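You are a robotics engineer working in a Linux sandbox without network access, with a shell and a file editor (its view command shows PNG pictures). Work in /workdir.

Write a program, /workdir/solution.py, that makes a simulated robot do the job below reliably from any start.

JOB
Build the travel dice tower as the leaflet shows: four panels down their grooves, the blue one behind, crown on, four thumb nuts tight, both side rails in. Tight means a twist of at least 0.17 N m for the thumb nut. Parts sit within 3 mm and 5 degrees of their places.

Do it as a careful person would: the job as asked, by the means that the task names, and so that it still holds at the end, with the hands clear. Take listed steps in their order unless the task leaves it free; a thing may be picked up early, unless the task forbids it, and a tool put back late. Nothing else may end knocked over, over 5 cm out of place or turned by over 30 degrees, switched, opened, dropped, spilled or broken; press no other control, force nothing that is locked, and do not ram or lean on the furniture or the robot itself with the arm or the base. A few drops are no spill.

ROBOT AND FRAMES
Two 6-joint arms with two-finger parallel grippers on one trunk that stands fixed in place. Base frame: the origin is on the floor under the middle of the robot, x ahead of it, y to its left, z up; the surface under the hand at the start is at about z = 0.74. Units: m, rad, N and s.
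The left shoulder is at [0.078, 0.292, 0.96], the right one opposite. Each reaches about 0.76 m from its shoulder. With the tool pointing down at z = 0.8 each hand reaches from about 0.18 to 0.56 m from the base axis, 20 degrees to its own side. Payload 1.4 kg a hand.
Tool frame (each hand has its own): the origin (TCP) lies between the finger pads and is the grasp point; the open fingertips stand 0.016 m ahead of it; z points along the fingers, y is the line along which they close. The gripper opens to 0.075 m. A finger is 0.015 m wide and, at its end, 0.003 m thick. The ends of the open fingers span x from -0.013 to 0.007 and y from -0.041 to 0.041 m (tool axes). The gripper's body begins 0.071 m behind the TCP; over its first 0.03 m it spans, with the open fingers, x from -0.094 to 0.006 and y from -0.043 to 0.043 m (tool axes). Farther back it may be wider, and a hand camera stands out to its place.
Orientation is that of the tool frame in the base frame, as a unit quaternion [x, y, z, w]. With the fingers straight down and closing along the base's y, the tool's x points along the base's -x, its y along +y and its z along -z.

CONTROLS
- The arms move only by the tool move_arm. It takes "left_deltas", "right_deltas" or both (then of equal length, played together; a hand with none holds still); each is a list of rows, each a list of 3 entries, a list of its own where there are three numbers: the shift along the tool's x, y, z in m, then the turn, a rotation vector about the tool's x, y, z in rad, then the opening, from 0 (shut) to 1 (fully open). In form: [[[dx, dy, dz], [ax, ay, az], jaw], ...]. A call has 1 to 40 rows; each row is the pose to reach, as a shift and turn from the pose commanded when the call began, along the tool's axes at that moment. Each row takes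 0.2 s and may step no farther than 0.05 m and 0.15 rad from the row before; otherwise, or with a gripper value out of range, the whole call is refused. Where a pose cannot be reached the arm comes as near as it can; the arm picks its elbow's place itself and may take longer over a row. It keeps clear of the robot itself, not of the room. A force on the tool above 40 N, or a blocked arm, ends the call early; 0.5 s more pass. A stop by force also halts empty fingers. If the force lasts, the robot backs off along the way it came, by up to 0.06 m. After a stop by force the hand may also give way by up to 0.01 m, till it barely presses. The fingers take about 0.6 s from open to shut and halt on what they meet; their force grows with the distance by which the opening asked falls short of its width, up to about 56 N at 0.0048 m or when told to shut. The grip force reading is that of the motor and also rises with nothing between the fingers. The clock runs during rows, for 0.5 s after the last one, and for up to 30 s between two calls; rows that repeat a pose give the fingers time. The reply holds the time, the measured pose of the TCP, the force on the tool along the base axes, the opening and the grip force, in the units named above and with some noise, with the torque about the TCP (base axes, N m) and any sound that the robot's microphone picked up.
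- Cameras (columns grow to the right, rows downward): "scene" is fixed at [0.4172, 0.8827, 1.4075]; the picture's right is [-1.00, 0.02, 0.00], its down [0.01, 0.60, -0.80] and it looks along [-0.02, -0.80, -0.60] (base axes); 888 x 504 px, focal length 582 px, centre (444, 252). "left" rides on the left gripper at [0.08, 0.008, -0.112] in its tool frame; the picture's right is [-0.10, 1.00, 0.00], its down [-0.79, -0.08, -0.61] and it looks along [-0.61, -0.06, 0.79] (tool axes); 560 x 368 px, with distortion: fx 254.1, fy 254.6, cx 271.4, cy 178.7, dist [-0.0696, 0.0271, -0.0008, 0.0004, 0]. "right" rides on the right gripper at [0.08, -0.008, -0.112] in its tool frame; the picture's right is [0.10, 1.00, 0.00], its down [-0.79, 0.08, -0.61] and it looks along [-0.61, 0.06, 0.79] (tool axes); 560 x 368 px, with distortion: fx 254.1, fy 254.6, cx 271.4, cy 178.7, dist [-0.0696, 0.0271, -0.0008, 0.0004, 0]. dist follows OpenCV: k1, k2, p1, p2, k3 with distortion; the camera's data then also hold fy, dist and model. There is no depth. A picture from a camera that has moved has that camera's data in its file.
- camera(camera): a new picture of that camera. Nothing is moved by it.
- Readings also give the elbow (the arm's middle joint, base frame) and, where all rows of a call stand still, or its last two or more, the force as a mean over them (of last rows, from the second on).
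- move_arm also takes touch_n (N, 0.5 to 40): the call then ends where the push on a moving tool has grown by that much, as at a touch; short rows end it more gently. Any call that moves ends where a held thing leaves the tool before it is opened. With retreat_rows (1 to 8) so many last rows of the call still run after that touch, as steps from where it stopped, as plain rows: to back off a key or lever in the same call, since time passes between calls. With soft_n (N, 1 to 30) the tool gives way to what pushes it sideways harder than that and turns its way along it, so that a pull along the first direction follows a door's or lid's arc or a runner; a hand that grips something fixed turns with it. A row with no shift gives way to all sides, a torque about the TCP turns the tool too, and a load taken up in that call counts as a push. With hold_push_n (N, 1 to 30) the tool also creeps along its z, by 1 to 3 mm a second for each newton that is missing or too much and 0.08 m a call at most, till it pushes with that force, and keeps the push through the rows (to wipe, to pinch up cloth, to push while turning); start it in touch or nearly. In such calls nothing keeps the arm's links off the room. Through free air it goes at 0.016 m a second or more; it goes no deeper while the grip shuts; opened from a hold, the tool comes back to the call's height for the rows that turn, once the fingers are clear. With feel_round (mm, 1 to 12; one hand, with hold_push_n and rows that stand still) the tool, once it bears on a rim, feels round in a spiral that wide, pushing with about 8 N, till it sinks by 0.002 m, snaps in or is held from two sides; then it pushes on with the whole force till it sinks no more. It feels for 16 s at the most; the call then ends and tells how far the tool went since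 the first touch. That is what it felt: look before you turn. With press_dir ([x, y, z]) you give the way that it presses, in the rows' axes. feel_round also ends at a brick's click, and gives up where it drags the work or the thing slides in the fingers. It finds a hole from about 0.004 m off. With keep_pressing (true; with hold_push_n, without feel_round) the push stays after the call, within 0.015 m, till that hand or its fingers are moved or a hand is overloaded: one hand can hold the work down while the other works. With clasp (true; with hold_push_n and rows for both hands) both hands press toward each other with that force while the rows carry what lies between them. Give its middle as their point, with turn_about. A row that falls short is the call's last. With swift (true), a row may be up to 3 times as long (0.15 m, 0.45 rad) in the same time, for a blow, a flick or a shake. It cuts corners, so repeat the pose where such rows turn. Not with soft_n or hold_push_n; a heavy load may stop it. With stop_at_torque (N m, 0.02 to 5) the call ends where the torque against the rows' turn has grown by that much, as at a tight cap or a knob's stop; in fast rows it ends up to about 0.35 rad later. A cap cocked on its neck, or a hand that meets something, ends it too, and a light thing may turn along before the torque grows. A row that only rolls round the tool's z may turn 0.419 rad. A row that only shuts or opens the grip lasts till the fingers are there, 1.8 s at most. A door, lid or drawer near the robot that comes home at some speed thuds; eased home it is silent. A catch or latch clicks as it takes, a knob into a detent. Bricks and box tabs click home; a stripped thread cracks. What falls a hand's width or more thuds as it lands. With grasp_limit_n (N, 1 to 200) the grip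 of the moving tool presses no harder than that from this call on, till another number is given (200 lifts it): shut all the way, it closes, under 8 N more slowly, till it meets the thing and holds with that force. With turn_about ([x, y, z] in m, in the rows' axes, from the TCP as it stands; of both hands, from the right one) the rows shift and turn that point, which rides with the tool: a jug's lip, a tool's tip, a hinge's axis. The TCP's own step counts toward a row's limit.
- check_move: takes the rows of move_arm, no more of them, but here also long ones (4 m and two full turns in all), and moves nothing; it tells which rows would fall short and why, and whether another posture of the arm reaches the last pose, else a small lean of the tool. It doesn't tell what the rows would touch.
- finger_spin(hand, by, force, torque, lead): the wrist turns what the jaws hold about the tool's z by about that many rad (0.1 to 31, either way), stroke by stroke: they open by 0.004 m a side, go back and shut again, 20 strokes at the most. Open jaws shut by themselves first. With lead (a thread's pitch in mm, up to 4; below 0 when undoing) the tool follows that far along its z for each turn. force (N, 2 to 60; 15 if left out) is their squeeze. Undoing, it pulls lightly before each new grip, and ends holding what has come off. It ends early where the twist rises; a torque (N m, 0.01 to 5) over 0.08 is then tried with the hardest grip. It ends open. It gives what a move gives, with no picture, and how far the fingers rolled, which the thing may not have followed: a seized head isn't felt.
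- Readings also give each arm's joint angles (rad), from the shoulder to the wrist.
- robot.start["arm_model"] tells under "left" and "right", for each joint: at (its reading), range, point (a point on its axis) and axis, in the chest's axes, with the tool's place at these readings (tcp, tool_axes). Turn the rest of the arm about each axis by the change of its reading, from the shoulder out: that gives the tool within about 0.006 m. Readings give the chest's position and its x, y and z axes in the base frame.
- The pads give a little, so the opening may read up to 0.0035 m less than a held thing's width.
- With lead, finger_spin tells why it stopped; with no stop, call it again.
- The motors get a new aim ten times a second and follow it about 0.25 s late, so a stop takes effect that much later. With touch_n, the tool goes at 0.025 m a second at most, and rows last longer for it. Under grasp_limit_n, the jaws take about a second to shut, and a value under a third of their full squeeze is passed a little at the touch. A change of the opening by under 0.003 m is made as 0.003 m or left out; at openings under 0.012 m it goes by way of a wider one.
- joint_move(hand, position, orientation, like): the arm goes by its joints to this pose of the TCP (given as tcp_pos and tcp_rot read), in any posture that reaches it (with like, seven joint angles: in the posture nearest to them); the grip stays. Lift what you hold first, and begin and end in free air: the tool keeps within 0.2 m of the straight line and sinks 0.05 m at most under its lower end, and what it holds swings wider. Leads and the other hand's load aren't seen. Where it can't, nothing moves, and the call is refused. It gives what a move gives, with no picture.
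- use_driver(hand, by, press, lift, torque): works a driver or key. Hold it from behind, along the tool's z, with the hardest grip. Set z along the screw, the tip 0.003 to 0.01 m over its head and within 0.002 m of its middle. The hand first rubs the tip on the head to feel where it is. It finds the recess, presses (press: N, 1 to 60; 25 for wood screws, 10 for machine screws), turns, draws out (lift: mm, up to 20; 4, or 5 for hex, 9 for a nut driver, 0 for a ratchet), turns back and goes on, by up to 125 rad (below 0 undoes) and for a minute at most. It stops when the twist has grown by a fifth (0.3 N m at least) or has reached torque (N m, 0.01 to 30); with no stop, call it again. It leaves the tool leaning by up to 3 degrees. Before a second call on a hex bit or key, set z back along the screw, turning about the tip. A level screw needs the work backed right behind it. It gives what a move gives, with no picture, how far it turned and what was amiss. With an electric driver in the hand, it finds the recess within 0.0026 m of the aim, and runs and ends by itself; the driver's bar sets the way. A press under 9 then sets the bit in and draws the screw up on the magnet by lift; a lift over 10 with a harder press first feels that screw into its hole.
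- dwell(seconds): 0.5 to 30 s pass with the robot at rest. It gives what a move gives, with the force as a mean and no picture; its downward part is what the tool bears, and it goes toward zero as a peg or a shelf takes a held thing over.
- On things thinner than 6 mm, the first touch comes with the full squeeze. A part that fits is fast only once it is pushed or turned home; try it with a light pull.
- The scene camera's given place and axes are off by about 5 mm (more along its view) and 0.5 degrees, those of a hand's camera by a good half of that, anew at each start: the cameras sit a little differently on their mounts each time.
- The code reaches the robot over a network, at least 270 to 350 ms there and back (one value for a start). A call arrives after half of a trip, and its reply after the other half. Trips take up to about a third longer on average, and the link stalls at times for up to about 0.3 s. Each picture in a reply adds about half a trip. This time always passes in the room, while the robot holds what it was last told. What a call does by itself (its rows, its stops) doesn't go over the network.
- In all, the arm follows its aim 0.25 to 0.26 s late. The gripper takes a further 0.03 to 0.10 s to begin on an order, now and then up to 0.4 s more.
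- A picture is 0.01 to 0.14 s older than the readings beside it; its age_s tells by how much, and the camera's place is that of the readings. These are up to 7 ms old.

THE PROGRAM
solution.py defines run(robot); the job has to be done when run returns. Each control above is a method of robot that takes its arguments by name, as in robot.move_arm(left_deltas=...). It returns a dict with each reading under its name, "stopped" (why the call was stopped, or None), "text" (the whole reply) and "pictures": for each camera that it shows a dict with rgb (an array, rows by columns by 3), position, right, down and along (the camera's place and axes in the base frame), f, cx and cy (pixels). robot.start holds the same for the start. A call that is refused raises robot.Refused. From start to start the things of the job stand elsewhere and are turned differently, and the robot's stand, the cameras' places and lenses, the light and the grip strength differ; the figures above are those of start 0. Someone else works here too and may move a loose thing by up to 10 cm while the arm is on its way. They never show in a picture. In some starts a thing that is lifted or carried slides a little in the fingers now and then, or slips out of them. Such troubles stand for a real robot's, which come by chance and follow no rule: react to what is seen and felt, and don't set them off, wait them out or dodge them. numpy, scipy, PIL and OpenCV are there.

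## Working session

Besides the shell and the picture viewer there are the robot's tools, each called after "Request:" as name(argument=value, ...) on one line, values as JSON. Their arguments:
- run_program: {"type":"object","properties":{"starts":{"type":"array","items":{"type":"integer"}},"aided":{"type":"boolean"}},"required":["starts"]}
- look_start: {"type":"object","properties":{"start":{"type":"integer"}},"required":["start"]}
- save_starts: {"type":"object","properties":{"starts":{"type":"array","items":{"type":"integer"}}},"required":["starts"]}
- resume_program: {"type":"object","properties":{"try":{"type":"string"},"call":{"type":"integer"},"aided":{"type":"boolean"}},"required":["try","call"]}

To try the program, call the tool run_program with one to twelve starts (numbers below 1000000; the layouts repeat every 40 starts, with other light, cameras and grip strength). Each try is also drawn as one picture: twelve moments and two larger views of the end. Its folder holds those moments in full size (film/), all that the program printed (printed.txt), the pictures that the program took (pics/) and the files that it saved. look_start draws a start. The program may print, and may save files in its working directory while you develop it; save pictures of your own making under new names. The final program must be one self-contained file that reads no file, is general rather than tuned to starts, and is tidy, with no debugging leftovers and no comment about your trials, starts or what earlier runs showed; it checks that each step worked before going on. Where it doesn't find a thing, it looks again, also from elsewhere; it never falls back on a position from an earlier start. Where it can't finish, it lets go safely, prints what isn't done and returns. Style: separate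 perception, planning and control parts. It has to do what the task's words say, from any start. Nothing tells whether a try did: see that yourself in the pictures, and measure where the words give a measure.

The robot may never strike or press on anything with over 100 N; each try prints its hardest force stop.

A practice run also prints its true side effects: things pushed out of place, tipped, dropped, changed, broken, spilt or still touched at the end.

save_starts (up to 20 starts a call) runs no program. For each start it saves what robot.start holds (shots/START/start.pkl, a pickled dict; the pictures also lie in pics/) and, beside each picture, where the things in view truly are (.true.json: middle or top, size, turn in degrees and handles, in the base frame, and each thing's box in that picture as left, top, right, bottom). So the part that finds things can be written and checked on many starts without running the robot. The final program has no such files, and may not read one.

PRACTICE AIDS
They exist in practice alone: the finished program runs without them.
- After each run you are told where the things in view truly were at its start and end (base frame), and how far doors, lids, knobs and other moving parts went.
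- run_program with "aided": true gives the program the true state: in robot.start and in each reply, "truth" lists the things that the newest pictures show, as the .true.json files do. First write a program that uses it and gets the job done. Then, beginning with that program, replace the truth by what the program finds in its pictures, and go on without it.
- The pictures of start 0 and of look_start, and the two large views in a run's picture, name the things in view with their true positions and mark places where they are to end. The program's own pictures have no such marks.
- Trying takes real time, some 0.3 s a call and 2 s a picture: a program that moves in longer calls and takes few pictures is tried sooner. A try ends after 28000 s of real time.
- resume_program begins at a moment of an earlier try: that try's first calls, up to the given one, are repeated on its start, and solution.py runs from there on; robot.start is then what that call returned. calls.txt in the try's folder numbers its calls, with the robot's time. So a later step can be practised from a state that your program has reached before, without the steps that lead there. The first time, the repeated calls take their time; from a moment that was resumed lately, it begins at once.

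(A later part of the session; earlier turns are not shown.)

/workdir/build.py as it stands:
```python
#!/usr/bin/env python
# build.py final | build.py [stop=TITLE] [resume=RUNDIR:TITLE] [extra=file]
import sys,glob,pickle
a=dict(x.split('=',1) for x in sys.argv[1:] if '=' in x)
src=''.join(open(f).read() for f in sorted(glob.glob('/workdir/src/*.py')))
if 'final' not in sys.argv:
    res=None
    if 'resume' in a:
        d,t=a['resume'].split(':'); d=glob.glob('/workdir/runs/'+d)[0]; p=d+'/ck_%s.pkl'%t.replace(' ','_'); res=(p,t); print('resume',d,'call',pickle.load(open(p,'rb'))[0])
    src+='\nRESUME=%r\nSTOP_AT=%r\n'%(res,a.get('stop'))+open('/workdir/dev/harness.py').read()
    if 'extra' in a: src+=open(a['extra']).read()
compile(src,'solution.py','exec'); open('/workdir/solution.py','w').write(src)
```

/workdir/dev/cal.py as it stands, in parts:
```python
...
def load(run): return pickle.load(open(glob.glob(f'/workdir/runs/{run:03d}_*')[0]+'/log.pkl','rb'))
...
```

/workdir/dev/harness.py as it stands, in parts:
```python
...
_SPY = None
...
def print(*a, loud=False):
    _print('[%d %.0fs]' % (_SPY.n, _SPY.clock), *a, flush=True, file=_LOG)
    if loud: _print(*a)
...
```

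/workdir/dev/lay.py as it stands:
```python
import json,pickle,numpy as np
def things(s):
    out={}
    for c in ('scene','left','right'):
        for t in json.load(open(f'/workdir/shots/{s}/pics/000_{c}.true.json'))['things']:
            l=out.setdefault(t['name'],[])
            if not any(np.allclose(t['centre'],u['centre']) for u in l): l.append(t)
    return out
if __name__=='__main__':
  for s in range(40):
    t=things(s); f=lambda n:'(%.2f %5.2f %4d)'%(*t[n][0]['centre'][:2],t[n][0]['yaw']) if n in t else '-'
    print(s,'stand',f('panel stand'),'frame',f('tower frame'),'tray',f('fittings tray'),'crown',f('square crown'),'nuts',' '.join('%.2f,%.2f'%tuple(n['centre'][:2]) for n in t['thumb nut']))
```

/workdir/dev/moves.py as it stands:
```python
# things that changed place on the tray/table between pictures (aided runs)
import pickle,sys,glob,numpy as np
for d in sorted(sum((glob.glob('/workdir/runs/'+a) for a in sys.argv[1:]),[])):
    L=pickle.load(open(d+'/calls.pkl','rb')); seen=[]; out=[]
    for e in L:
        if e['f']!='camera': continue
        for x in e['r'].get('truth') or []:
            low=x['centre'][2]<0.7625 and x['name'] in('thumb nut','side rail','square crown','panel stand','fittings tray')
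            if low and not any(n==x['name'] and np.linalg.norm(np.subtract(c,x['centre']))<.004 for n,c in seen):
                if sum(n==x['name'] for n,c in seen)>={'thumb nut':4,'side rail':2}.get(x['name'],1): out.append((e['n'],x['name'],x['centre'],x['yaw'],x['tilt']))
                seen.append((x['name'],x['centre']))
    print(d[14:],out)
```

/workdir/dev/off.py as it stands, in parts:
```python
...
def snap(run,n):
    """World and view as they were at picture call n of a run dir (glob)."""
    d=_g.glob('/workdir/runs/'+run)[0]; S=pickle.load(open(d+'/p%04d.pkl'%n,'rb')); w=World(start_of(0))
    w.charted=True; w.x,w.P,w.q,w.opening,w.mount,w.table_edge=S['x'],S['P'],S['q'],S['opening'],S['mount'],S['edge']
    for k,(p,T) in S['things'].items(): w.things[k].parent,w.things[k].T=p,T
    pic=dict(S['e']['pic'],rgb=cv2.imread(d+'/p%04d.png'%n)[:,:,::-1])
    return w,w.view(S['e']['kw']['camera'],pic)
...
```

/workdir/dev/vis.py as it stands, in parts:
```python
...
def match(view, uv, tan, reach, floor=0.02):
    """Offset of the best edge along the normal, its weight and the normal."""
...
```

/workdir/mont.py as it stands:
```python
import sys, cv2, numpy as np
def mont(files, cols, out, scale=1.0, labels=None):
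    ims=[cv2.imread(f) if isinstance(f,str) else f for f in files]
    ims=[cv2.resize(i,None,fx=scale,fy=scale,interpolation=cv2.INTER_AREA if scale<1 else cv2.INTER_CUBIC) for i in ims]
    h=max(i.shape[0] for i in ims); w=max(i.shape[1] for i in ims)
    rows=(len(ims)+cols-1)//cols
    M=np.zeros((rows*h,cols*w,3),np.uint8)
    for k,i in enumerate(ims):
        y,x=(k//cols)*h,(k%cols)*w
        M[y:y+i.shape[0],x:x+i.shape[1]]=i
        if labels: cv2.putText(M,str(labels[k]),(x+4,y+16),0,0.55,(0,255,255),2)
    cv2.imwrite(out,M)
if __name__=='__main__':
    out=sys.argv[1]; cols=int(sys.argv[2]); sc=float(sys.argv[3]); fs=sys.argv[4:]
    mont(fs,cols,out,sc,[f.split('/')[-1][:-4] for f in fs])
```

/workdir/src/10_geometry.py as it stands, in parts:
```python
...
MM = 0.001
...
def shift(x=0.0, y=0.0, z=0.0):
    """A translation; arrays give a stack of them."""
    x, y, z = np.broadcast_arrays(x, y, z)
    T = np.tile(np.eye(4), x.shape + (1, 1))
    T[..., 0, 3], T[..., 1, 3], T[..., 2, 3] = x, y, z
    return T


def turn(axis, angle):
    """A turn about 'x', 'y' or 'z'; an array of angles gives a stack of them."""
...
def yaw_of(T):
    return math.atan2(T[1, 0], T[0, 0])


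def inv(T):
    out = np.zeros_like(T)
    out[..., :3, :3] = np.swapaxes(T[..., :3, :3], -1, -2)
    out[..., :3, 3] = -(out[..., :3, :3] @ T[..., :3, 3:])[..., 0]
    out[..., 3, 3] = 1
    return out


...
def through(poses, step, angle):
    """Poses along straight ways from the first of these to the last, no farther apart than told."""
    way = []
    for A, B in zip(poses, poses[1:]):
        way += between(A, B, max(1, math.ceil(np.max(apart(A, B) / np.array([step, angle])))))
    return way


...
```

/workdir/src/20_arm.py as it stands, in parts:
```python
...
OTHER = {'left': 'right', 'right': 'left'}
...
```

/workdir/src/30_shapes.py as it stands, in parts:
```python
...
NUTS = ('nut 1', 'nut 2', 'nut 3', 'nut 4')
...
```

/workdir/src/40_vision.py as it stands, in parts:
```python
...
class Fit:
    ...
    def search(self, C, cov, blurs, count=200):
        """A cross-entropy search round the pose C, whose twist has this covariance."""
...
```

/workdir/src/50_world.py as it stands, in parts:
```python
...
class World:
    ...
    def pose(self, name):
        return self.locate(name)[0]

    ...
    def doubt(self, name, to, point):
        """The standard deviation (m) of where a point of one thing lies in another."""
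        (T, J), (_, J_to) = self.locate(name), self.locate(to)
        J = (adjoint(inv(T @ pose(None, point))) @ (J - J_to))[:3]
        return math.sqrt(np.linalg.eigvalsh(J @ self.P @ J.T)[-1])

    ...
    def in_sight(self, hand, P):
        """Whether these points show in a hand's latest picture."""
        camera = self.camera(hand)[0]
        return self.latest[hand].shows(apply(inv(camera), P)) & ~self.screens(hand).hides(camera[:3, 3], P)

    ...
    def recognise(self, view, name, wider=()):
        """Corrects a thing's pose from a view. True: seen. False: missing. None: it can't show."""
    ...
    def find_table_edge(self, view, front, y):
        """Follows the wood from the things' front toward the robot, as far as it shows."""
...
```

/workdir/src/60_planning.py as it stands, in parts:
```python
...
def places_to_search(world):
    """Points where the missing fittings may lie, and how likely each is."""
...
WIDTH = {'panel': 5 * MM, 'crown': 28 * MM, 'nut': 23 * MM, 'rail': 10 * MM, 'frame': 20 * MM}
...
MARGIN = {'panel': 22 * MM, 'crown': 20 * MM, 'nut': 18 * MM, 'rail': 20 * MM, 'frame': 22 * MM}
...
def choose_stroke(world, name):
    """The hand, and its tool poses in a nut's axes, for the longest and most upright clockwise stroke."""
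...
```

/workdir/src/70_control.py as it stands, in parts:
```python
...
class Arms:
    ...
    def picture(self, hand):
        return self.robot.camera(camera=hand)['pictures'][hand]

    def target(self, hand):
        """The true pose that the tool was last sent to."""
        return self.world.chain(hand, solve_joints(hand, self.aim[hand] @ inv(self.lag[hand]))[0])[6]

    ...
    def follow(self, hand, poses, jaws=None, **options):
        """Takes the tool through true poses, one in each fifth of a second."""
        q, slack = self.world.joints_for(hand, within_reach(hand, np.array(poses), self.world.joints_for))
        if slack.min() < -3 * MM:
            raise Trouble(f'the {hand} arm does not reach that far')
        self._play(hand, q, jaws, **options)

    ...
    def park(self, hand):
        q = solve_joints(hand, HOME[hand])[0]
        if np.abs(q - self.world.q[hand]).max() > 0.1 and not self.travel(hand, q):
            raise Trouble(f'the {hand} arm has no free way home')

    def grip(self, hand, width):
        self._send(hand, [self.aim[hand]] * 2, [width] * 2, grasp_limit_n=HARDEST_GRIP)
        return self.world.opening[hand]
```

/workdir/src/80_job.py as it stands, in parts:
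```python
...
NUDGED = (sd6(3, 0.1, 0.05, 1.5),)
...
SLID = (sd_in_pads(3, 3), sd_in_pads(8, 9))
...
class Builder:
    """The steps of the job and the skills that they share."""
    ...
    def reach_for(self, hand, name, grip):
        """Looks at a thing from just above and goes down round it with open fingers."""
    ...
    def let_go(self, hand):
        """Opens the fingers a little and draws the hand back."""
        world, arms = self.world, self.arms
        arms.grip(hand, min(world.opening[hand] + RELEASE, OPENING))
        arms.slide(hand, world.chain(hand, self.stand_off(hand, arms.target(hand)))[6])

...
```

```bash
cd /workdir && cat > dev/x_probe.py <<'EOF'
def _yaws(b, hand, name):
    b.arms.picture(hand); p = b.world.pose(name)[:3, 3]; t = _SPY.truth or []
    n = min([x for x in t if x['name'] == 'thumb nut'], key=lambda x: np.linalg.norm(x['centre'][:2] - p[:2]), default=None)
    f = [x for x in t if x['name'] == 'tower frame']
    return (n['yaw'] if n else np.nan, f[0]['yaw'] if f else np.nan)
def _probe(b):
    world, arms = b.world, b.arms
    for name in NUTS:
        hand, G = choose_stroke(world, name); arms.park(OTHER[hand]); b.reach_for(hand, name, G[1]); arms.lag[hand] = np.eye(4)
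        txt = 'probe %s %s %s' % (name, hand, _yaws(b, hand, name))
        for limit in (0.17, 0.25):
            nut = world.pose(name); pressed = shift(0, 0, -12 * MM) @ nut
            arms.follow(hand, through([arms.target(hand), nut @ G[1]], 0.01, 0.1) + [nut @ G[1]]); arms.grip(hand, 0)
            arms.follow(hand, through([nut @ G[1], pressed @ G[1]], 4 * MM, 1)); A = arms.read[hand]; t0 = arms.reply[hand + '_ft_torque'][2]
            arms.follow(hand, [pressed @ turn('z', -a) @ G[1] for a in np.arange(1, 40) * 0.02], stop_at_torque=limit)
            txt += ' | %.2f: %s turned %.2f t %.2f->%.2f' % (limit, (arms.reply['stopped'] or 'no')[:7], -yaw_of(arms.read[hand] @ inv(A)), t0, arms.reply[hand + '_ft_torque'][2])
            print(arms.reply['text'].split('\n')[0][:80])
            arms.grip(hand, WIDTH['nut'] + MARGIN['nut']); txt += ' %s' % (_yaws(b, hand, name),)
        print(txt); b.let_go(hand)
_steps = Builder.steps
Builder.steps = lambda b: _steps(b) + [('probe', None, functools.partial(_probe, b))]
EOF
python build.py extra=dev/x_probe.py && python - <<'EOF'
exec(open('/workdir/dev/off.py').read())
w,v=snap('024_start73',18)
s,l=places_to_search(w); print(s.shape,l.sum(), w.in_sight(v.hand,s).mean())
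w,v=snap('024_start73',251); print(w.recognise(v,'crown',NUDGED),w.recognise(v,'nut 1',SLID),w.doubt('nut 1','frame',(0,0,0)))
w.find_table_edge(v,0.3,0)
EOF
python dev/lay.py 2>/dev/null | head -42 | cut -c1-150
```

```text
(42, 3) 42.0 0.6904761904761905
True True 0.0008565018697259254
0 stand (0.43  0.40  -92) frame (0.44  0.12  -27) tray (0.46 -0.17  -95) crown (0.49 -0.12  -95) nuts 0.53,-0.23 0.52,-0.28 0.46,-0.22 0.47,-0.29
1 stand (0.35  0.28  -99) frame (0.41 -0.02 -175) tray (0.39 -0.28  -89) crown (0.41 -0.23  -89) nuts 0.46,-0.33 0.46,-0.38 0.40,-0.33 0.39,-0.40
2 stand (0.49  0.20  -90) frame (0.46 -0.09    4) tray (0.51 -0.38  -92) crown (0.53 -0.32  -92) nuts 0.57,-0.42 0.57,-0.48 0.51,-0.42 0.51,-0.48
3 stand (0.47  0.36 -117) frame (0.51  0.08 -169) tray (0.51 -0.22  -82) crown (0.52 -0.17  -82) nuts 0.57,-0.26 0.58,-0.32 0.52,-0.27 0.52,-0.33
4 stand (0.48  0.35 -101) frame (0.49  0.09   11) tray (0.48 -0.22  -82) crown (0.50 -0.16  -82) nuts 0.55,-0.26 0.56,-0.31 0.49,-0.27 0.51,-0.33
5 stand (0.47  0.24  -96) frame (0.52 -0.03 -162) tray (0.50 -0.33  -84) crown (0.52 -0.28  -84) nuts 0.58,-0.36 0.57,-0.43 0.51,-0.38 0.51,-0.44
6 stand (0.36  0.31  -99) frame (0.39  0.03 -114) tray (0.40 -0.28  -92) crown (0.43 -0.22  -92) nuts 0.47,-0.33 0.47,-0.39 0.41,-0.32 0.40,-0.38
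7 stand (0.34  0.35  -90) frame (0.32  0.08   65) tray (0.35 -0.23  -90) crown (0.37 -0.17  -90) nuts 0.40,-0.26 0.41,-0.33 0.36,-0.27 0.36,-0.32
8 stand (0.44  0.25  -90) frame (0.45 -0.02 -117) tray (0.46 -0.32  -90) crown (0.48 -0.27  -90) nuts 0.51,-0.39 0.51,-0.44 0.46,-0.37 0.46,-0.43
9 stand (0.47  0.40  -89) frame (0.46  0.16   14) tray (0.49 -0.18  -96) crown (0.52 -0.13  -96) nuts 0.55,-0.23 0.55,-0.28 0.49,-0.22 0.49,-0.28
10 stand (0.39  0.40  -90) frame (0.38  0.12   21) tray (0.42 -0.17  -91) crown (0.44 -0.12  -91) nuts 0.48,-0.22 0.48,-0.28 0.41,-0.23 0.42,-0.28
11 stand (0.32  0.24  -91) frame (0.33 -0.03 -159) tray (0.34 -0.31  -85) crown (0.36 -0.26  -85) nuts 0.41,-0.35 0.41,-0.41 0.35,-0.36 0.36,-0.42
12 stand (0.40  0.26 -101) frame (0.45 -0.02  -89) tray (0.43 -0.33  -88) crown (0.45 -0.27  -88) nuts 0.49,-0.37 0.50,-0.43 0.44,-0.37 0.44,-0.43
13 stand (0.46  0.34  -78) frame (0.45  0.09   21) tray (0.50 -0.23  -90) crown (0.52 -0.17  -90) nuts 0.56,-0.27 0.56,-0.33 0.51,-0.28 0.50,-0.33
14 stand (0.38  0.34  -78) frame (0.40  0.08  -28) tray (0.42 -0.23  -91) crown (0.44 -0.17  -91) nuts 0.48,-0.27 0.49,-0.32 0.42,-0.29 0.42,-0.33
15 stand (0.44  0.21  -94) frame (0.52 -0.09   -6) tray (0.49 -0.37  -90) crown (0.51 -0.32  -90) nuts 0.55,-0.42 0.55,-0.47 0.49,-0.43 0.49,-0.47
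16 stand (0.39  0.25  -90) frame (0.35 -0.02   49) tray (0.41 -0.31  -88) crown (0.43 -0.26  -88) nuts 0.46,-0.38 0.47,-0.41 0.41,-0.36 0.42,-0.42
17 stand (0.46  0.40  -94) frame (0.53  0.12  -92) tray (0.52 -0.18  -93) crown (0.54 -0.13  -93) nuts 0.57,-0.23 0.57,-0.28 0.52,-0.23 0.51,-0.28
18 stand (0.37  0.23  -83) frame (0.38 -0.04 -141) tray (0.40 -0.33  -90) crown (0.42 -0.27  -90) nuts 0.46,-0.37 0.46,-0.43 0.40,-0.37 0.41,-0.45
19 stand (0.33  0.34  -93) frame (0.35  0.06  158) tray (0.36 -0.22  -84) crown (0.38 -0.17  -84) nuts 0.42,-0.26 0.43,-0.32 0.37,-0.27 0.37,-0.32
20 stand (0.37  0.29  -95) frame (0.36 -0.01  164) tray (0.41 -0.28  -87) crown (0.43 -0.23  -87) nuts 0.48,-0.33 0.48,-0.38 0.42,-0.33 0.40,-0.39
21 stand (0.43  0.33  -78) frame (0.39  0.06  -17) tray (0.46 -0.23  -78) crown (0.47 -0.17  -78) nuts 0.52,-0.26 0.54,-0.31 0.47,-0.27 0.48,-0.33
22 stand (0.39  0.34  -85) frame (0.34  0.07  -44) tray (0.39 -0.23  -92) crown (0.42 -0.18  -92) nuts 0.46,-0.26 0.45,-0.33 0.40,-0.28 0.39,-0.33
23 stand (0.42  0.25  -91) frame (0.43 -0.01  148) tray (0.45 -0.32  -88) crown (0.48 -0.28  -87) nuts 0.52,-0.37 0.52,-0.42 0.46,-0.37 0.46,-0.43
24 stand (0.39  0.35  -90) frame (0.37  0.08  -72) tray (0.39 -0.23  -94) crown (0.42 -0.17  -94) nuts 0.45,-0.28 0.44,-0.33 0.40,-0.26 0.39,-0.33
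25 stand (0.29  0.29  -89) frame (0.32  0.03  165) tray (0.35 -0.27 -106) crown (0.39 -0.23 -106) nuts 0.40,-0.34 0.38,-0.39 0.34,-0.32 0.33,-0.37
26 stand (0.43  0.20  -89) frame (0.44 -0.05 -163) tray (0.45 -0.37  -86) crown (0.47 -0.31  -86) nuts 0.51,-0.41 0.52,-0.47 0.46,-0.41 0.47,-0.47
27 stand (0.40  0.35  -89) frame (0.48  0.08  -76) tray (0.46 -0.21  -88) crown (0.48 -0.16  -88) nuts 0.52,-0.26 0.54,-0.32 0.46,-0.26 0.46,-0.32
28 stand (0.39  0.25  -90) frame (0.41 -0.02  104) tray (0.38 -0.33  -84) crown (0.40 -0.28  -84) nuts 0.45,-0.37 0.46,-0.43 0.40,-0.39 0.40,-0.43
29 stand (0.44  0.35  -90) frame (0.41  0.07  129) tray (0.46 -0.22  -91) crown (0.48 -0.17  -91) nuts 0.52,-0.27 0.53,-0.31 0.46,-0.27 0.46,-0.33
30 stand (0.37  0.40  -92) frame (0.33  0.12  -75) tray (0.41 -0.18  -84) crown (0.43 -0.13  -84) nuts 0.48,-0.22 0.48,-0.28 0.42,-0.21 0.43,-0.28
31 stand (0.35  0.31  -92) frame (0.34  0.04   96) tray (0.39 -0.26  -90) crown (0.42 -0.20   76) nuts 0.45,-0.31 0.45,-0.36 0.39,-0.31 0.39,-0.36
32 stand (0.47  0.31  -90) frame (0.46  0.04  135) tray (0.51 -0.26  -95) crown (0.54 -0.21  -95) nuts 0.57,-0.31 0.56,-0.37 0.51,-0.31 0.50,-0.36
33 stand (0.49  0.34  -84) frame (0.54  0.06   31) tray (0.54 -0.23  -91) crown (0.55 -0.16  -91) nuts 0.60,-0.28 0.60,-0.33 0.53,-0.26 0.55,-0.35
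34 stand (0.48  0.33  -82) frame (0.47  0.05 -172) tray (0.50 -0.23  -86) crown (0.52 -0.18  -86) nuts 0.56,-0.28 0.57,-0.35 0.51,-0.28 0.51,-0.34
35 stand (0.48  0.18  -84) frame (0.51 -0.09  -78) tray (0.50 -0.38  -90) crown (0.52 -0.32  -90) nuts 0.56,-0.42 0.56,-0.48 0.50,-0.42 0.50,-0.48
36 stand (0.48  0.28  -82) frame (0.52  0.03 -174) tray (0.50 -0.28  -89) crown (0.52 -0.23  -89) nuts 0.56,-0.32 0.56,-0.38 0.50,-0.33 0.49,-0.40
37 stand (0.34  0.29  -85) frame (0.41 -0.02  -11) tray (0.40 -0.28  -93) crown (0.42 -0.23  -93) nuts 0.45,-0.33 0.45,-0.39 0.40,-0.33 0.39,-0.38
38 stand (0.43  0.25  -91) frame (0.38 -0.02  -66) tray (0.44 -0.33  -93) crown (0.46 -0.28  -93) nuts 0.51,-0.37 0.50,-0.44 0.45,-0.36 0.43,-0.43
39 stand (0.44  0.39  -79) frame (0.39  0.18  180) tray (0.43 -0.18  -91) crown (0.45 -0.12  -91) nuts 0.51,-0.23 0.49,-0.28 0.43,-0.22 0.43,-0.28
```

Request:
run_program(starts=[115,66,51,79], aided=true)

```text
start 115: the program ran to its end; ended at 1803 s after 772 calls; force stops 0; side effects: none; picture: runs/025_start115/film.png
truly, at the start (base frame, m): tower frame middle [0.506, -0.091, 0.827], turned -78.0 degrees; short yellow panel middle [0.425, 0.234, 0.798], turned -84.0 degrees; clear panel middle [0.461, 0.121, 0.815], turned -84.0 degrees; blue panel middle [0.534, 0.244, 0.815], turned -84.0 degrees; tall red panel middle [0.52, 0.126, 0.814], turned -84.0 degrees; square crown middle [0.522, -0.323, 0.752], turned -90.0 degrees; side rail middle [0.43, -0.438, 0.761], turned -90.0 degrees; side rail middle [0.43, -0.312, 0.761], turned -90.0 degrees; thumb nut middle [0.561, -0.422, 0.753], turned -90.0 degrees; thumb nut middle [0.561, -0.478, 0.753], turned -90.0 degrees; thumb nut middle [0.503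, -0.422, 0.753], turned -90.0 degrees; thumb nut middle [0.503, -0.478, 0.753], turned -90.0 degrees; fittings tray middle [0.5, -0.375, 0.746], turned -90.0 degrees; panel stand middle [0.485, 0.181, 0.753], turned -84.0 degrees; red t-shirt middle [0.694, 0.476, 0.79], its own corners (two of the hem, then the upper outer ends) [[0.651, 0.378, 0.746], [0.669, 0.41, 0.745], [0.734, 0.38, 0.774], [0.719, 0.38, 0.748]], the middle of its top edge [0.716, 0.534, 0.823], 12% lying open
truly, at the end (base frame, m): tower frame middle [0.375, -0.076, 0.827], turned -102.0 degrees; short yellow panel middle [0.382, -0.043, 0.841], turned 168.0 degrees; clear panel middle [0.342, -0.013, 0.825], turned -102.0 degrees; blue panel middle [0.43, -0.031, 0.825], turned -102.0 degrees; tall red panel middle [0.39, -0.002, 0.825], turned -12.0 degrees; square crown middle [0.386, -0.023, 0.899], turned -101.0 degrees; side rail middle [0.409, -0.137, 0.766], turned 78.0 degrees; side rail middle [0.321, -0.119, 0.766], turned 78.0 degrees; thumb nut middle [0.439, 0.013, 0.912], turned 23.0 degrees; thumb nut middle [0.333, -0.057, 0.912], turned -70.0 degrees; thumb nut middle [0.351, 0.031, 0.912], turned -120.0 degrees; thumb nut middle [0.421, -0.075, 0.912], turned -69.0 degrees; fittings tray middle [0.5, -0.375, 0.746], turned -90.0 degrees; panel stand middle [0.485, 0.181, 0.753], turned -84.0 degrees
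fit the nut 4: the fingers missed the nut 4
ALL DONE

start 66: the program ran to its end; ended at 1642 s after 704 calls; force stops 0; side effects: none; picture: runs/025_start66/film.png
truly, at the start (base frame, m): tower frame middle [0.443, -0.049, 0.827], turned -163.0 degrees; short yellow panel middle [0.375, 0.256, 0.798], turned -89.0 degrees; clear panel middle [0.403, 0.141, 0.815], turned -89.0 degrees; blue panel middle [0.485, 0.259, 0.815], turned -89.0 degrees; tall red panel middle [0.462, 0.142, 0.814], turned -89.0 degrees; square crown middle [0.468, -0.314, 0.752], turned -86.0 degrees; side rail middle [0.384, -0.435, 0.761], turned -86.0 degrees; side rail middle [0.375, -0.309, 0.761], turned -86.0 degrees; thumb nut middle [0.514, -0.41, 0.753], turned -86.0 degrees; thumb nut middle [0.517, -0.465, 0.753], turned -86.0 degrees; thumb nut middle [0.456, -0.414, 0.753], turned -86.0 degrees; thumb nut middle [0.469, -0.475, 0.753], turned -71.0 degrees; panel stand middle [0.431, 0.2, 0.753], turned -89.0 degrees; fittings tray middle [0.449, -0.367, 0.746], turned -86.0 degrees; red t-shirt middle [0.644, 0.477, 0.79], its own corners (two of the hem, then the upper outer ends) [[0.601, 0.378, 0.746], [0.619, 0.41, 0.745], [0.684, 0.38, 0.774], [0.669, 0.38, 0.748]], the middle of its top edge [0.666, 0.535, 0.823], 12% lying open; washing basket middle [0.65, 0.48, 0.782], turned -180.0 degrees
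truly, at the end (base frame, m): tower frame middle [0.332, -0.056, 0.827], turned -100.0 degrees; short yellow panel middle [0.338, -0.023, 0.841], turned 170.0 degrees; clear panel middle [0.297, 0.006, 0.825], turned -100.0 degrees; blue panel middle [0.386, -0.01, 0.825], turned -100.0 degrees; tall red panel middle [0.346, 0.018, 0.825], turned -10.0 degrees; square crown middle [0.342, -0.002, 0.899], turned 170.0 degrees; side rail middle [0.367, -0.115, 0.766], turned 80.0 degrees; side rail middle [0.279, -0.099, 0.766], turned 79.0 degrees; thumb nut middle [0.305, 0.05, 0.912], turned -94.0 degrees; thumb nut middle [0.378, -0.054, 0.912], turned -122.0 degrees; thumb nut middle [0.394, 0.034, 0.912], turned -94.0 degrees; thumb nut middle [0.29, -0.039, 0.912], turned -81.0 degrees; fittings tray middle [0.449, -0.367, 0.746], turned -86.0 degrees; panel stand middle [0.431, 0.2, 0.753], turned -89.0 degrees; red t-shirt middle [0.644, 0.477, 0.79], its own corners (two of the hem, then the upper outer ends) [[0.601, 0.378, 0.746], [0.619, 0.41, 0.745], [0.684, 0.38, 0.774], [0.669, 0.38, 0.748]], the middle of its top edge [0.666, 0.535, 0.823], 12% lying open; washing basket middle [0.65, 0.48, 0.782], turned -180.0 degrees
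ALL DONE

start 51: the program ran to its end; ended at 1602 s after 731 calls; force stops 0; side effects: none; picture: runs/025_start51/film.png
truly, at the start (base frame, m): tower frame middle [0.331, -0.025, 0.827], turned -159.0 degrees; short yellow panel middle [0.261, 0.297, 0.798], turned -91.0 degrees; clear panel middle [0.285, 0.181, 0.815], turned -91.0 degrees; blue panel middle [0.372, 0.296, 0.815], turned -91.0 degrees; tall red panel middle [0.345, 0.18, 0.814], turned -91.0 degrees; square crown middle [0.361, -0.26, 0.752], turned -85.0 degrees; side rail middle [0.28, -0.383, 0.761], turned -85.0 degrees; side rail middle [0.269, -0.258, 0.761], turned -85.0 degrees; thumb nut middle [0.409, -0.355, 0.753], turned -85.0 degrees; thumb nut middle [0.414, -0.411, 0.753], turned -85.0 degrees; thumb nut middle [0.351, -0.361, 0.753], turned -85.0 degrees; thumb nut middle [0.356, -0.416, 0.753], turned -85.0 degrees; fittings tray middle [0.344, -0.314, 0.746], turned -85.0 degrees; panel stand middle [0.316, 0.238, 0.753], turned -91.0 degrees; travel tower leaflet middle [0.596, -0.265, 0.873], turned -90.0 degrees
truly, at the end (base frame, m): tower frame middle [0.28, -0.022, 0.827], turned -91.0 degrees; short yellow panel middle [0.281, 0.012, 0.841], turned 179.0 degrees; clear panel middle [0.236, 0.034, 0.825], turned -91.0 degrees; blue panel middle [0.326, 0.033, 0.825], turned -91.0 degrees; tall red panel middle [0.281, 0.054, 0.825], turned -1.0 degrees; square crown middle [0.281, 0.033, 0.899], turned 179.0 degrees; side rail middle [0.235, -0.074, 0.766], turned 89.0 degrees; side rail middle [0.325, -0.075, 0.766], turned -91.0 degrees; thumb nut middle [0.327, 0.078, 0.912], turned -98.0 degrees; thumb nut middle [0.325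, -0.012, 0.912], turned -32.0 degrees; thumb nut middle [0.235, -0.011, 0.912], turned -116.0 degrees; thumb nut middle [0.237, 0.079, 0.912], turned -86.0 degrees; fittings tray middle [0.344, -0.314, 0.746], turned -85.0 degrees; panel stand middle [0.315, 0.238, 0.753], turned -91.0 degrees; red t-shirt middle [0.544, 0.526, 0.79], its own corners (two of the hem, then the upper outer ends) [[0.501, 0.428, 0.746], [0.519, 0.46, 0.745], [0.584, 0.43, 0.774], [0.569, 0.43, 0.748]], the middle of its top edge [0.566, 0.584, 0.823], 12% lying open; travel tower leaflet middle [0.596, -0.265, 0.873], turned -90.0 degrees
fit the clear: the clear did not go in
fit the nut 4: the fingers missed the nut 4
ALL DONE

start 79: the program ran to its end; ended at 1657 s after 713 calls; force stops 0; side effects: none; picture: runs/025_start79/film.png
truly, at the start (base frame, m): tower frame middle [0.394, 0.176, 0.827], turned 180.0 degrees; short yellow panel middle [0.372, 0.44, 0.798], turned -79.0 degrees; clear panel middle [0.419, 0.332, 0.815], turned -79.0 degrees; blue panel middle [0.48, 0.462, 0.815], turned -79.0 degrees; tall red panel middle [0.477, 0.343, 0.814], turned -79.0 degrees; square crown middle [0.451, -0.124, 0.752], turned -91.0 degrees; side rail middle [0.357, -0.238, 0.761], turned -91.0 degrees; side rail middle [0.359, -0.112, 0.761], turned -91.0 degrees; thumb nut middle [0.508, -0.227, 0.753], turned -7.0 degrees; thumb nut middle [0.488, -0.28, 0.753], turned -91.0 degrees; thumb nut middle [0.431, -0.223, 0.753], turned -91.0 degrees; thumb nut middle [0.43, -0.279, 0.753], turned -91.0 degrees; panel stand middle [0.437, 0.394, 0.753], turned -79.0 degrees; fittings tray middle [0.428, -0.176, 0.746], turned -91.0 degrees
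truly, at the end (base frame, m): tower frame middle [0.314, 0.102, 0.827], turned -82.0 degrees; short yellow panel middle [0.309, 0.135, 0.841], turned -172.0 degrees; clear panel middle [0.261, 0.15, 0.825], turned -82.0 degrees; blue panel middle [0.351, 0.162, 0.825], turned 98.0 degrees; tall red panel middle [0.304, 0.177, 0.825], turned 8.0 degrees; square crown middle [0.306, 0.156, 0.899], turned -172.0 degrees; side rail middle [0.366, 0.056, 0.766], turned -82.0 degrees; side rail middle [0.276, 0.044, 0.766], turned -82.0 degrees; thumb nut middle [0.345, 0.207, 0.912], turned 13.0 degrees; thumb nut middle [0.357, 0.118, 0.912], turned -81.0 degrees; thumb nut middle [0.268, 0.106, 0.912], turned 20.0 degrees; thumb nut middle [0.256, 0.195, 0.912], turned -109.0 degrees; panel stand middle [0.437, 0.394, 0.753], turned -79.0 degrees; fittings tray middle [0.428, -0.176, 0.746], turned -91.0 degrees
fit the nut 3: the right arm stopped: stopped in row 4 (right hand): the held thing left the tool; the commanded pose is now the measured one
ALL DONE
```

```bash
cd /workdir; cat > dev/sum.py <<'EOF'
import sys,re,glob
for r in sorted(sum((glob.glob('/workdir/runs/'+a) for a in sys.argv[1:]),[])):
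    L=open(r+'/log.txt').read().split('\n'); out=[];cur=None
    for l in L:
        m=re.match(r'\[(\d+) (\d+)s\] ===== (.*)',l)
        if m:
            if cur: out.append('%s:%d%s%s'%(cur[0],int(m[1])-cur[1],'/%dw'%cur[2] if cur[2]>2 else '','/%dT'%cur[3] if cur[3] else ''))
            cur=[m[3].replace('fit the ','').replace('tighten the nut ','t').replace(' the ','').replace(' ',''),int(m[1]),0,0]
        elif cur and ' watch ' in l: cur[2]+=1
        elif cur and re.search(r'\] (fit|tighten|find|set) the .*: ',l): cur[3]+=1
    print(r.split('/')[-1],' '.join(out[1:]))
EOF
python dev/sum.py '025*'; grep -h "probe nut" runs/025*/log.txt | cut -d' ' -f4- | cut -c1-200
```

```text
025_start115 findkit:27 setframe:20 yellow:30 red:40 blue:32 clear:41 crown:26 nut1:28 nut2:27 nut3:25 nut4:58/4w/1T t1:66 t2:91 t3:63 t4:61 rail1:24 rail2:22 probe:85
025_start51 findkit:27 setframe:18 yellow:26 red:38 blue:28 clear:45/4w/1T crown:27 nut1:29 nut2:27 nut3:24 nut4:52/1T t1:69 t2:62 t3:60 t4:61 rail1:24 rail2:23 probe:85
025_start66 findkit:28 setframe:18 yellow:27 red:37 blue:29 clear:40 crown:24 nut1:27 nut2:32/3w nut3:24 nut4:27 t1:60 t2:64 t3:60 t4:63 rail1:30 rail2:22 probe:86
025_start79 findkit:25 setframe:17 yellow:28 red:28 blue:31/3w clear:27 crown:26 nut1:27 nut2:43/3w nut3:60/1T nut4:24 t1:65 t2:58 t3:62 t4:59 rail1:24 rail2:22 probe:81
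nut 1 left (-120.0, -101.0) | 0.17: stopped turned 0.01 t -0.02->-0.07 (-120.0, -101.0) | 0.25: stopped turned 0.35 t 0.01->0.01 (-120.0, -102.0)
nut 2 left (24.0, -102.0) | 0.17: stopped turned -0.00 t 0.12->0.06 (24.0, -101.0) | 0.25: stopped turned 0.00 t 0.08->0.05 (24.0, -101.0)
nut 3 left (-69.0, -101.0) | 0.17: stopped turned -0.01 t 0.09->0.07 (-69.0, -101.0) | 0.25: stopped turned -0.00 t 0.14->0.08 (-70.0, -102.0)
nut 4 right (-68.0, -102.0) | 0.17: stopped turned -0.02 t 0.15->0.17 (-68.0, -102.0) | 0.25: stopped turned -0.01 t 0.15->0.12 (-69.0, -102.0)
nut 1 left (-86.0, -91.0) | 0.17: stopped turned 0.00 t 0.08->-0.03 (-86.0, -91.0) | 0.25: stopped turned 0.01 t 0.10->-0.01 (-86.0, -91.0)
nut 2 left (-98.0, -91.0) | 0.17: stopped turned 0.01 t -0.10->-0.04 (-98.0, -91.0) | 0.25: stopped turned 0.02 t -0.02->-0.02 (-98.0, -91.0)
nut 3 left (-115.0, -91.0) | 0.17: stopped turned -0.01 t 0.14->0.07 (-116.0, -91.0) | 0.25: stopped turned -0.01 t 0.14->0.12 (-116.0, -91.0)
nut 4 left (-32.0, -91.0) | 0.17: stopped turned 0.02 t 0.03->-0.05 (-32.0, -91.0) | 0.25: stopped turned 0.01 t -0.04->-0.03 (-32.0, -91.0)
nut 1 left (-93.0, -100.0) | 0.17: stopped turned 0.01 t 0.04->0.03 (-94.0, -100.0) | 0.25: stopped turned 0.00 t 0.07->0.05 (-94.0, -100.0)
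nut 2 left (-93.0, -100.0) | 0.17: stopped turned -0.01 t 0.12->0.16 (-93.0, -100.0) | 0.25: stopped turned -0.01 t 0.08->0.15 (-94.0, -100.0)
nut 3 left (-81.0, -100.0) | 0.17: stopped turned 0.16 t -0.06->-0.01 (-81.0, -100.0) | 0.25: stopped turned 0.19 t -0.02->-0.01 (-81.0, -100.0)
nut 4 right (-123.0, -100.0) | 0.17: stopped turned 0.13 t -0.02->-0.05 (-123.0, -100.0) | 0.25: stopped turned 0.14 t -0.03->-0.01 (-122.0, -100.0)
nut 1 left (-110.0, -82.0) | 0.17: stopped turned 0.13 t -0.02->-0.02 (-109.0, -82.0) | 0.25: stopped turned 0.15 t -0.08->-0.05 (-109.0, -82.0)
nut 2 left (13.0, -82.0) | 0.17: stopped turned 0.05 t -0.08->-0.02 (13.0, -82.0) | 0.25: stopped turned 0.05 t -0.03->-0.05 (13.0, -82.0)
nut 3 left (20.0, -82.0) | 0.17: stopped turned 0.22 t -0.02->-0.05 (20.0, -82.0) | 0.25: stopped turned 0.21 t -0.01->-0.03 (20.0, -82.0)
nut 4 left (-81.0, -82.0) | 0.17: stopped turned -0.01 t 0.12->0.06 (-81.0, -82.0) | 0.25: stopped turned -0.00 t 0.10->0.08 (-81.0, -82.0)
```

```bash
cd /workdir; sed -n '/===== fit the nut 4/,/===== tighten/p' runs/025_start115/log.txt | cut -c1-150 | head -24; sed -n '/===== fit the nut 4/,/===== tighten/p' runs/025_start51/log.txt | cut -c1-150 | head -14; python dev/moves.py '025*' | cut -c1-200 | head -20
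```

```text
[296 720s] ===== fit the nut 4
[298 732s]   see r tray True (0.78 n542 c1.0 s2) moved 0.1 0.0 0.4s
[298 732s]   see r nut 4 True (0.87 n68 c1.0 s1) moved 0.2 0.0 0.1s
[302 740s] gripped nut 4 0.0 [-0.0003 -0.001  -0.0001 -0.0047 -0.0002  0.0047]
[304 744s] fit the nut 4: the fingers missed the nut 4
[310 757s]   see r crown True (0.87 n324 c1.0 s1) moved 0.1 0.0 0.3s
[310 757s]   see r frame True (0.84 n873 c1.0 s1) moved 0.1 0.0 0.2s
[312 761s]   see r tray True (0.89 n659 c1.0 s2) moved 0.1 0.0 0.4s
[314 766s]   see r nut 4 False (0.14 n69 c0.0 s3) (0.15 n69 c0.0 s7) moved 0.0 0.0 0.3s
[316 769s]   see r nut 4 False (0.09 n62 c0.0 s0) (0.11 n62 c0.0 s9) moved 0.0 0.0 0.3s
[317 769s]   see r tray True (0.89 n537 c1.0 s1) moved 0.0 0.0 0.3s
[317 769s]   see r frame True (0.67 n85 c1.0 s6) moved 0.4 0.0 0.0s
[317 769s]   scan nut 4 0.77
[319 778s]   see r tray True (0.90 n502 c1.0 s1) moved 0.0 0.0 0.3s
[319 778s]   scan nut 4 0.73
[321 790s]   see r tray True (0.86 n342 c1.0 s2) moved 0.0 0.0 0.5s
[321 790s]   see r nut 4 True (0.75 n68 c0.9 s1) moved 0.5 0.0 0.1s
[326 800s] gripped nut 4 0.0226 [-0.0006 -0.0001  0.0002  0.0036 -0.002   0.0038]
[328 802s]   see r nut 4 True (0.73 n60 c1.0 s1) moved 0.6 0.4 0.2s
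[331 812s]   see r crown True (0.82 n347 c1.0 s5) moved 0.3 0.0 0.3s
[331 812s]   see r frame True (0.71 n186 c1.0 s4) moved 0.0 0.0 0.1s
[331 812s]   see r nut 4 True (0.78 n59 c1.0 s1) moved 0.4 0.4 0.0s
[332 812s]   see l crown True (0.82 n125 c1.0 s3) moved 0.2 0.0 0.3s
[332 812s]   see l frame True (0.56 n223 c0.6 s2) moved 0.2 0.0 0.1s
[289 663s] ===== fit the nut 4
[291 674s]   see r tray True (0.81 n483 c1.0 s1) moved 0.1 0.0 0.3s
[291 674s]   see r nut 4 True (0.75 n69 c0.9 s1) moved 0.2 0.0 0.1s
[295 682s] gripped nut 4 0.0 [ 0.0003  0.0001 -0.0001  0.0035  0.0027  0.0031]
[297 685s] fit the nut 4: the fingers missed the nut 4
[302 694s]   see r crown True (0.85 n355 c1.0 s2) moved 0.2 0.1 0.3s
[302 694s]   see r frame True (0.86 n859 c1.0 s1) moved 0.1 0.0 0.1s
[304 698s]   see r tray True (0.91 n622 c1.0 s2) moved 0.1 0.0 0.3s
[306 703s]   see r nut 4 False (0.09 n71 c0.0 s0) (0.10 n72 c0.0 s33) moved 0.0 0.0 0.4s
[308 708s]   see r nut 4 False (0.09 n65 c0.0 s0) (0.10 n67 c0.0 s16) moved 0.0 0.0 0.3s
[310 713s]   see r tray True (0.83 n522 c1.0 s3) moved 0.1 0.0 0.3s
[310 713s]   see r frame True (0.85 n228 c1.0 s35) moved 1.9 0.2 0.2s
[310 713s]   scan nut 4 0.72
[312 718s]   see r tray True (0.82 n551 c1.0 s7) moved 0.1 0.0 0.3s
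025_start115 [(310, 'thumb nut', [0.554, -0.447, 0.753], -89.0, 0)]
025_start51 [(302, 'thumb nut', [0.421, -0.34, 0.753], -94.0, 0)]
025_start66 []
025_start79 [(269, 'thumb nut', [0.472, -0.193, 0.753], -78.0, 0)]
```

```bash
cd /workdir && sed -n '/===== fit the clear/,/===== fit the crown/p' runs/025_start51/log.txt | cut -c1-190 | head -48;  sed -n '/===== fit the red/,/===== fit the blue/p' runs/025_start66/log.txt | cut -c1-190 | tail -22
```

```text
[137 344s] ===== fit the clear
[139 354s]   see l stand True (0.86 n192 c1.0 s1) moved 0.0 0.0 0.3s
[139 354s]   see l clear True (0.75 n154 c1.0 s4) moved 0.3 0.6 0.1s
[143 361s] gripped clear 0.0042 [ 0.0016 -0.0004  0.001  -0.0044  0.002   0.0018]
[145 363s]   see l clear True (0.86 n152 c1.0 s1) moved 2.1 1.0 0.2s
[148 371s]   see l frame True (0.72 n330 c0.7 s2) moved 0.2 0.0 0.3s
[148 371s]   see l clear True (0.86 n152 c1.0 s6) moved 0.4 0.1 0.1s
[149 371s]   see r frame True (0.84 n974 c1.0 s4) moved 0.1 0.0 0.5s
[149 371s]   see r clear True (0.77 n158 c1.0 s5) moved 0.9 0.4 0.1s
[149 371s] watch [31.1632 25.8564  8.074   0.1002  0.1585 -0.0127] doubt 0.99
[151 375s]   see l frame True (0.65 n364 c0.7 s3) moved 0.1 0.0 0.3s
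[151 375s]   see l clear True (0.79 n152 c1.0 s1) moved 0.1 0.0 0.0s
[152 375s]   see r frame True (0.83 n999 c1.0 s2) moved 0.0 0.0 0.1s
[152 375s]   see r clear True (0.79 n152 c1.0 s1) moved 0.2 0.0 0.0s
[152 375s] watch [33.8398  0.3874 10.1637  0.0987  0.1551 -0.0017] doubt 0.85
[155 383s] steer [38.5  -2.   -4.    0.1   0.16] -> [36.1844 -2.3723 -3.8807  0.1024  0.1585  0.0044] [0.6, -1.0, 0.6]
[156 387s] steer [43.5   0.   -4.    0.1   0.08] -> [38.2771 -1.2401 -2.7552  0.1099  0.0886  0.0104] [-0.1, 0.5, -1.5]
[157 391s] steer [43.5   0.   -4.    0.1   0.08] -> [37.4798 -0.649  -3.2532  0.1171  0.0849  0.0084] [1.6, -1.4, 1.2]
[158 395s] steer [43.5   0.   -4.    0.1   0.08] -> [38.2517 -1.3866 -2.8237  0.1151  0.0913  0.0142] [-0.7, -0.7, -0.3]
[159 399s] steer [43.5   0.   -4.    0.1   0.08] -> [37.9805 -0.9342 -2.9695  0.1159  0.0855  0.0044] [0.9, -1.0, 0.0]
[160 401s] fit the clear: the clear did not go in
[162 403s]   see r frame True (0.78 n1089 c1.0 s5) moved 0.8 0.1 0.5s
[165 408s]   see l frame True (0.83 n326 c1.0 s3) moved 0.5 0.0 0.3s
[165 408s]   see l clear True (0.86 n152 c1.0 s2) moved 0.1 0.0 0.0s
[166 408s]   see r frame True (0.80 n949 c0.9 s1) moved 0.1 0.0 0.5s
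[166 408s]   see r clear True (0.82 n164 c1.0 s1) moved 0.3 0.0 0.1s
[166 408s] watch [31.2317 22.4524  9.6975  0.1001  0.1571 -0.003 ] doubt 0.73
[168 412s]   see l frame True (0.68 n362 c0.7 s3) moved 0.1 0.0 0.3s
[168 412s]   see l clear True (0.84 n152 c1.0 s0) moved 0.0 0.0 0.0s
[169 412s]   see r frame True (0.83 n942 c1.0 s0) moved 0.0 0.0 0.1s
[169 412s]   see r clear True (0.86 n169 c1.0 s1) moved 0.2 0.0 0.0s
[169 412s] watch [32.4247  2.7478  9.0117  0.0972  0.1578 -0.0028] doubt 0.57
[171 417s] steer [38.5  -2.   -4.    0.1   0.16] -> [37.3951 -2.7005 -5.3864  0.0998  0.1606 -0.0011] [-0.1, -0.6, -0.1]
[172 421s] steer [43.5   0.   -4.    0.1   0.08] -> [38.1937 -2.0445 -4.6451  0.1155  0.0916  0.0081] [0.5, -1.2, -0.5]
[173 425s] steer [43.5   0.   -4.    0.1   0.08] -> [37.675  -1.8273 -4.1646  0.1189  0.0882  0.0016] [-0.1, -1.6, 0.7]
[174 429s] steer [43.5   0.   -4.    0.1   0.08] -> [38.6561 -1.5652 -3.2264  0.1154  0.0887  0.0072] [-2.6, 0.9, -2.5]
[175 434s] steer [ 40.   0. -16.   0.   0.] -> [ 38.2066  -0.8316 -15.8261   0.0137   0.0021  -0.0012] [-1.8, 2.7, -2.1]
[176 437s] steer [ 39.5      0.     -70.8261] -> [ 38.5194  -1.3911 -70.64     0.0064   0.0003  -0.0003] [1.1, -1.6, 0.9]
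[177 440s] steer [  39.5     0.   -125.64] -> [  38.2243   -0.8688 -123.5119    0.0062    0.0003   -0.0005] [0.5, -0.2, 1.5]
[178 442s] steer [  39.5    0.  -139.5] -> [  37.8104   -0.9106 -135.6993    0.0062    0.0003   -0.0005] [2.8, -2.2, 2.3]
[181 445s]   see l frame True (0.62 n502 c0.7 s1) moved 0.4 0.0 0.4s
[181 445s]   see l clear True (0.72 n66 c1.0 s2) moved 3.0 0.1 0.1s
[182 445s]   see r frame True (0.85 n904 c1.0 s0) moved 0.1 0.0 0.1s
[182 445s]   see r clear True (0.73 n49 c1.0 s4) moved 1.4 0.1 0.0s
[182 445s] seated [-0.0002  0.0005  0.0016  0.0018 -0.0019 -3.1393] 0.0007940233980174473
[182 445s] ===== fit the crown
[88 240s]   see r red True (0.72 n304 c1.0 s8) moved 0.5 0.1 0.2s
[88 240s] watch [32.6086 -2.8309  8.3055  0.1009  0.1665  0.0016] doubt 0.30
[90 246s] steer [38.5  -2.   -4.    0.1   0.16] -> [34.4528 -2.3489 -3.9863  0.1013  0.1657  0.0054] [1.8, -1.2, 1.2]
[91 251s] steer [43.5   0.   -4.    0.1   0.08] -> [39.1104  0.2134 -3.7923  0.1094  0.093   0.0036] [1.0, -0.6, 0.8]
[92 255s] steer [ 40.   0. -16.   0.   0.] -> [ 38.6438   0.3132 -13.6197   0.0074   0.0068  -0.0019] [-0.4, -0.4, -0.3]
[93 258s] steer [ 39.5      0.     -68.6197] -> [ 38.5831   0.2603 -68.0534   0.001    0.004   -0.0019] [1.5, -1.2, -0.5]
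[94 262s] steer [  39.5       0.     -123.0534] -> [  37.5755   -0.6289 -119.2423    0.0051    0.0026    0.0035] [2.0, -0.3, 0.8]
[95 264s] steer [  39.5    0.  -139.5] -> [  37.2633   -0.3866 -134.3449    0.005     0.0025    0.0035] [-0.2, -0.1, 3.5]
[98 267s]   see l frame True (0.75 n729 c1.0 s5) moved 0.5 0.0 0.4s
[98 267s]   see l red True (0.76 n139 c0.9 s9) moved 1.9 0.6 0.2s
[99 267s]   see r frame True (0.87 n1124 c1.0 s3) moved 0.5 0.0 0.5s
[99 267s]   see r red True (0.63 n155 c1.0 s4) moved 1.1 0.1 0.0s
[99 267s] seated [-0.0006  0.0006  0.0027  0.0028  0.0088  0.0066] 0.0004609778726604337
[101 271s]   see l frame True (0.77 n647 c1.0 s3) moved 0.1 0.0 0.4s
[101 271s]   see l red True (0.79 n137 c0.9 s6) moved 0.3 0.2 0.0s
[105 279s] gripped red 0.0041 [ 0.0008  0.0003  0.001  -0.0029 -0.0028  0.0006]
[109 287s]   see l frame True (0.76 n818 c0.9 s9) moved 0.1 0.0 0.4s
[109 287s]   see l red True (0.73 n129 c0.9 s1) moved 1.3 0.2 0.1s
[110 287s]   see r frame True (0.86 n1123 c1.0 s2) moved 0.1 0.0 0.1s
[110 287s]   see r red True (0.76 n128 c1.0 s10) moved 1.5 0.2 0.0s
[110 287s] seated [-0.0002  0.0002  0.0001  0.0037  0.0125  0.0066] 0.0004564930852114972
[110 287s] ===== fit the blue
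```

```bash
cd /workdir && cat > dev/seat.py <<'EOF'
import pickle,sys,re,glob,numpy as np
N={'yellow':'short yellow panel','red':'tall red panel','blue':'blue panel','clear':'clear panel','crown':'square crown'}
for r in sorted(sum((glob.glob('/workdir/runs/'+a) for a in sys.argv[1:]),[])):
    L={e['n']:e for e in pickle.load(open(r+'/calls.pkl','rb'))}; out=''; cur=None
    for l in open(r+'/log.txt'):
        m=re.search(r'===== fit the (\w+)',l)
        if m: cur=m[1]
        m=re.match(r'\[(\d+) \d+s\] steer \[ *39.5 .* -> \[(.*?)\]',l)
        if m: last=float(m[2].split()[2])
        m=re.match(r'\[(\d+) \d+s\] seated \[(.*?)\]',l)
        if m and cur in N and cur!='crown':
            t=[x for k in (int(m[1]),int(m[1])-1) for x in L[k]['r'].get('truth') or [] if x['name']==N[cur]]
            out+=' %s[%.1f] %.1f/%s'%(cur[0],last+(102.5 if cur=='yellow' else 134.5),float(m[2].split()[2])*1e3,round(t[0]['centre'][2]*1e3-(841 if cur=='yellow' else 825)) if t else '?')
    print(r[-11:],out)
EOF
python dev/seat.py '02[345]*'
```

```text
023_start42  y[-0.4] -0.0/0 r[0.4] 1.4/0
023_start43  y[0.1] -0.2/0 r[0.8] -0.1/0 b[-0.1] -0.2/0 c[-0.4] -0.0/0
023_start57  y[-1.9] 0.2/0 r[1.2] -0.1/0 b[0.7] -0.0/0 c[-1.1] 0.0/0
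023_start65  y[-0.7] 0.2/0 r[1.0] 0.6/0 b[-0.3] -0.1/0 c[-0.1] -0.3/0
024_start44  y[1.0] -0.3/0 r[0.4] 0.4/0 b[-1.3] -0.5/0 c[-1.2] -0.5/0
024_start73  y[0.7] -0.5/0 r[0.4] 2.2/0 r[0.4] 1.1/0 b[6.7] -0.4/0 c[-0.6] -0.6/0
024_start75  y[-0.7] 0.1/0 r[0.3] 2.1/0 r[0.3] -0.1/0 b[6.9] 0.1/0 c[-0.2] 1.9/0
024_start82  y[1.5] 0.9/0 r[0.9] 2.1/0 r[0.9] 0.5/0 b[3.6] 1.3/0 c[0.4] 0.1/0
25_start115  y[3.9] -0.1/0 r[1.4] 2.4/0 r[1.4] 0.1/0 b[12.5] -1.4/0 c[0.2] 6.0/0 c[0.2] -2.9/0
025_start51  y[0.6] -0.3/0 r[0.1] 2.6/0 r[0.1] 2.4/0 b[0.9] -0.5/0 c[-1.2] 1.6/0
025_start66  y[0.3] 0.2/0 r[0.2] 2.7/0 r[0.2] 0.1/0 b[-0.2] 1.7/0 c[-0.3] 6.9/0 c[-0.3] -0.4/0
025_start79  y[-1.6] -0.8/0 r[-0.1] 0.3/0 b[-0.9] -0.2/0 c[-0.4] -0.1/0
```

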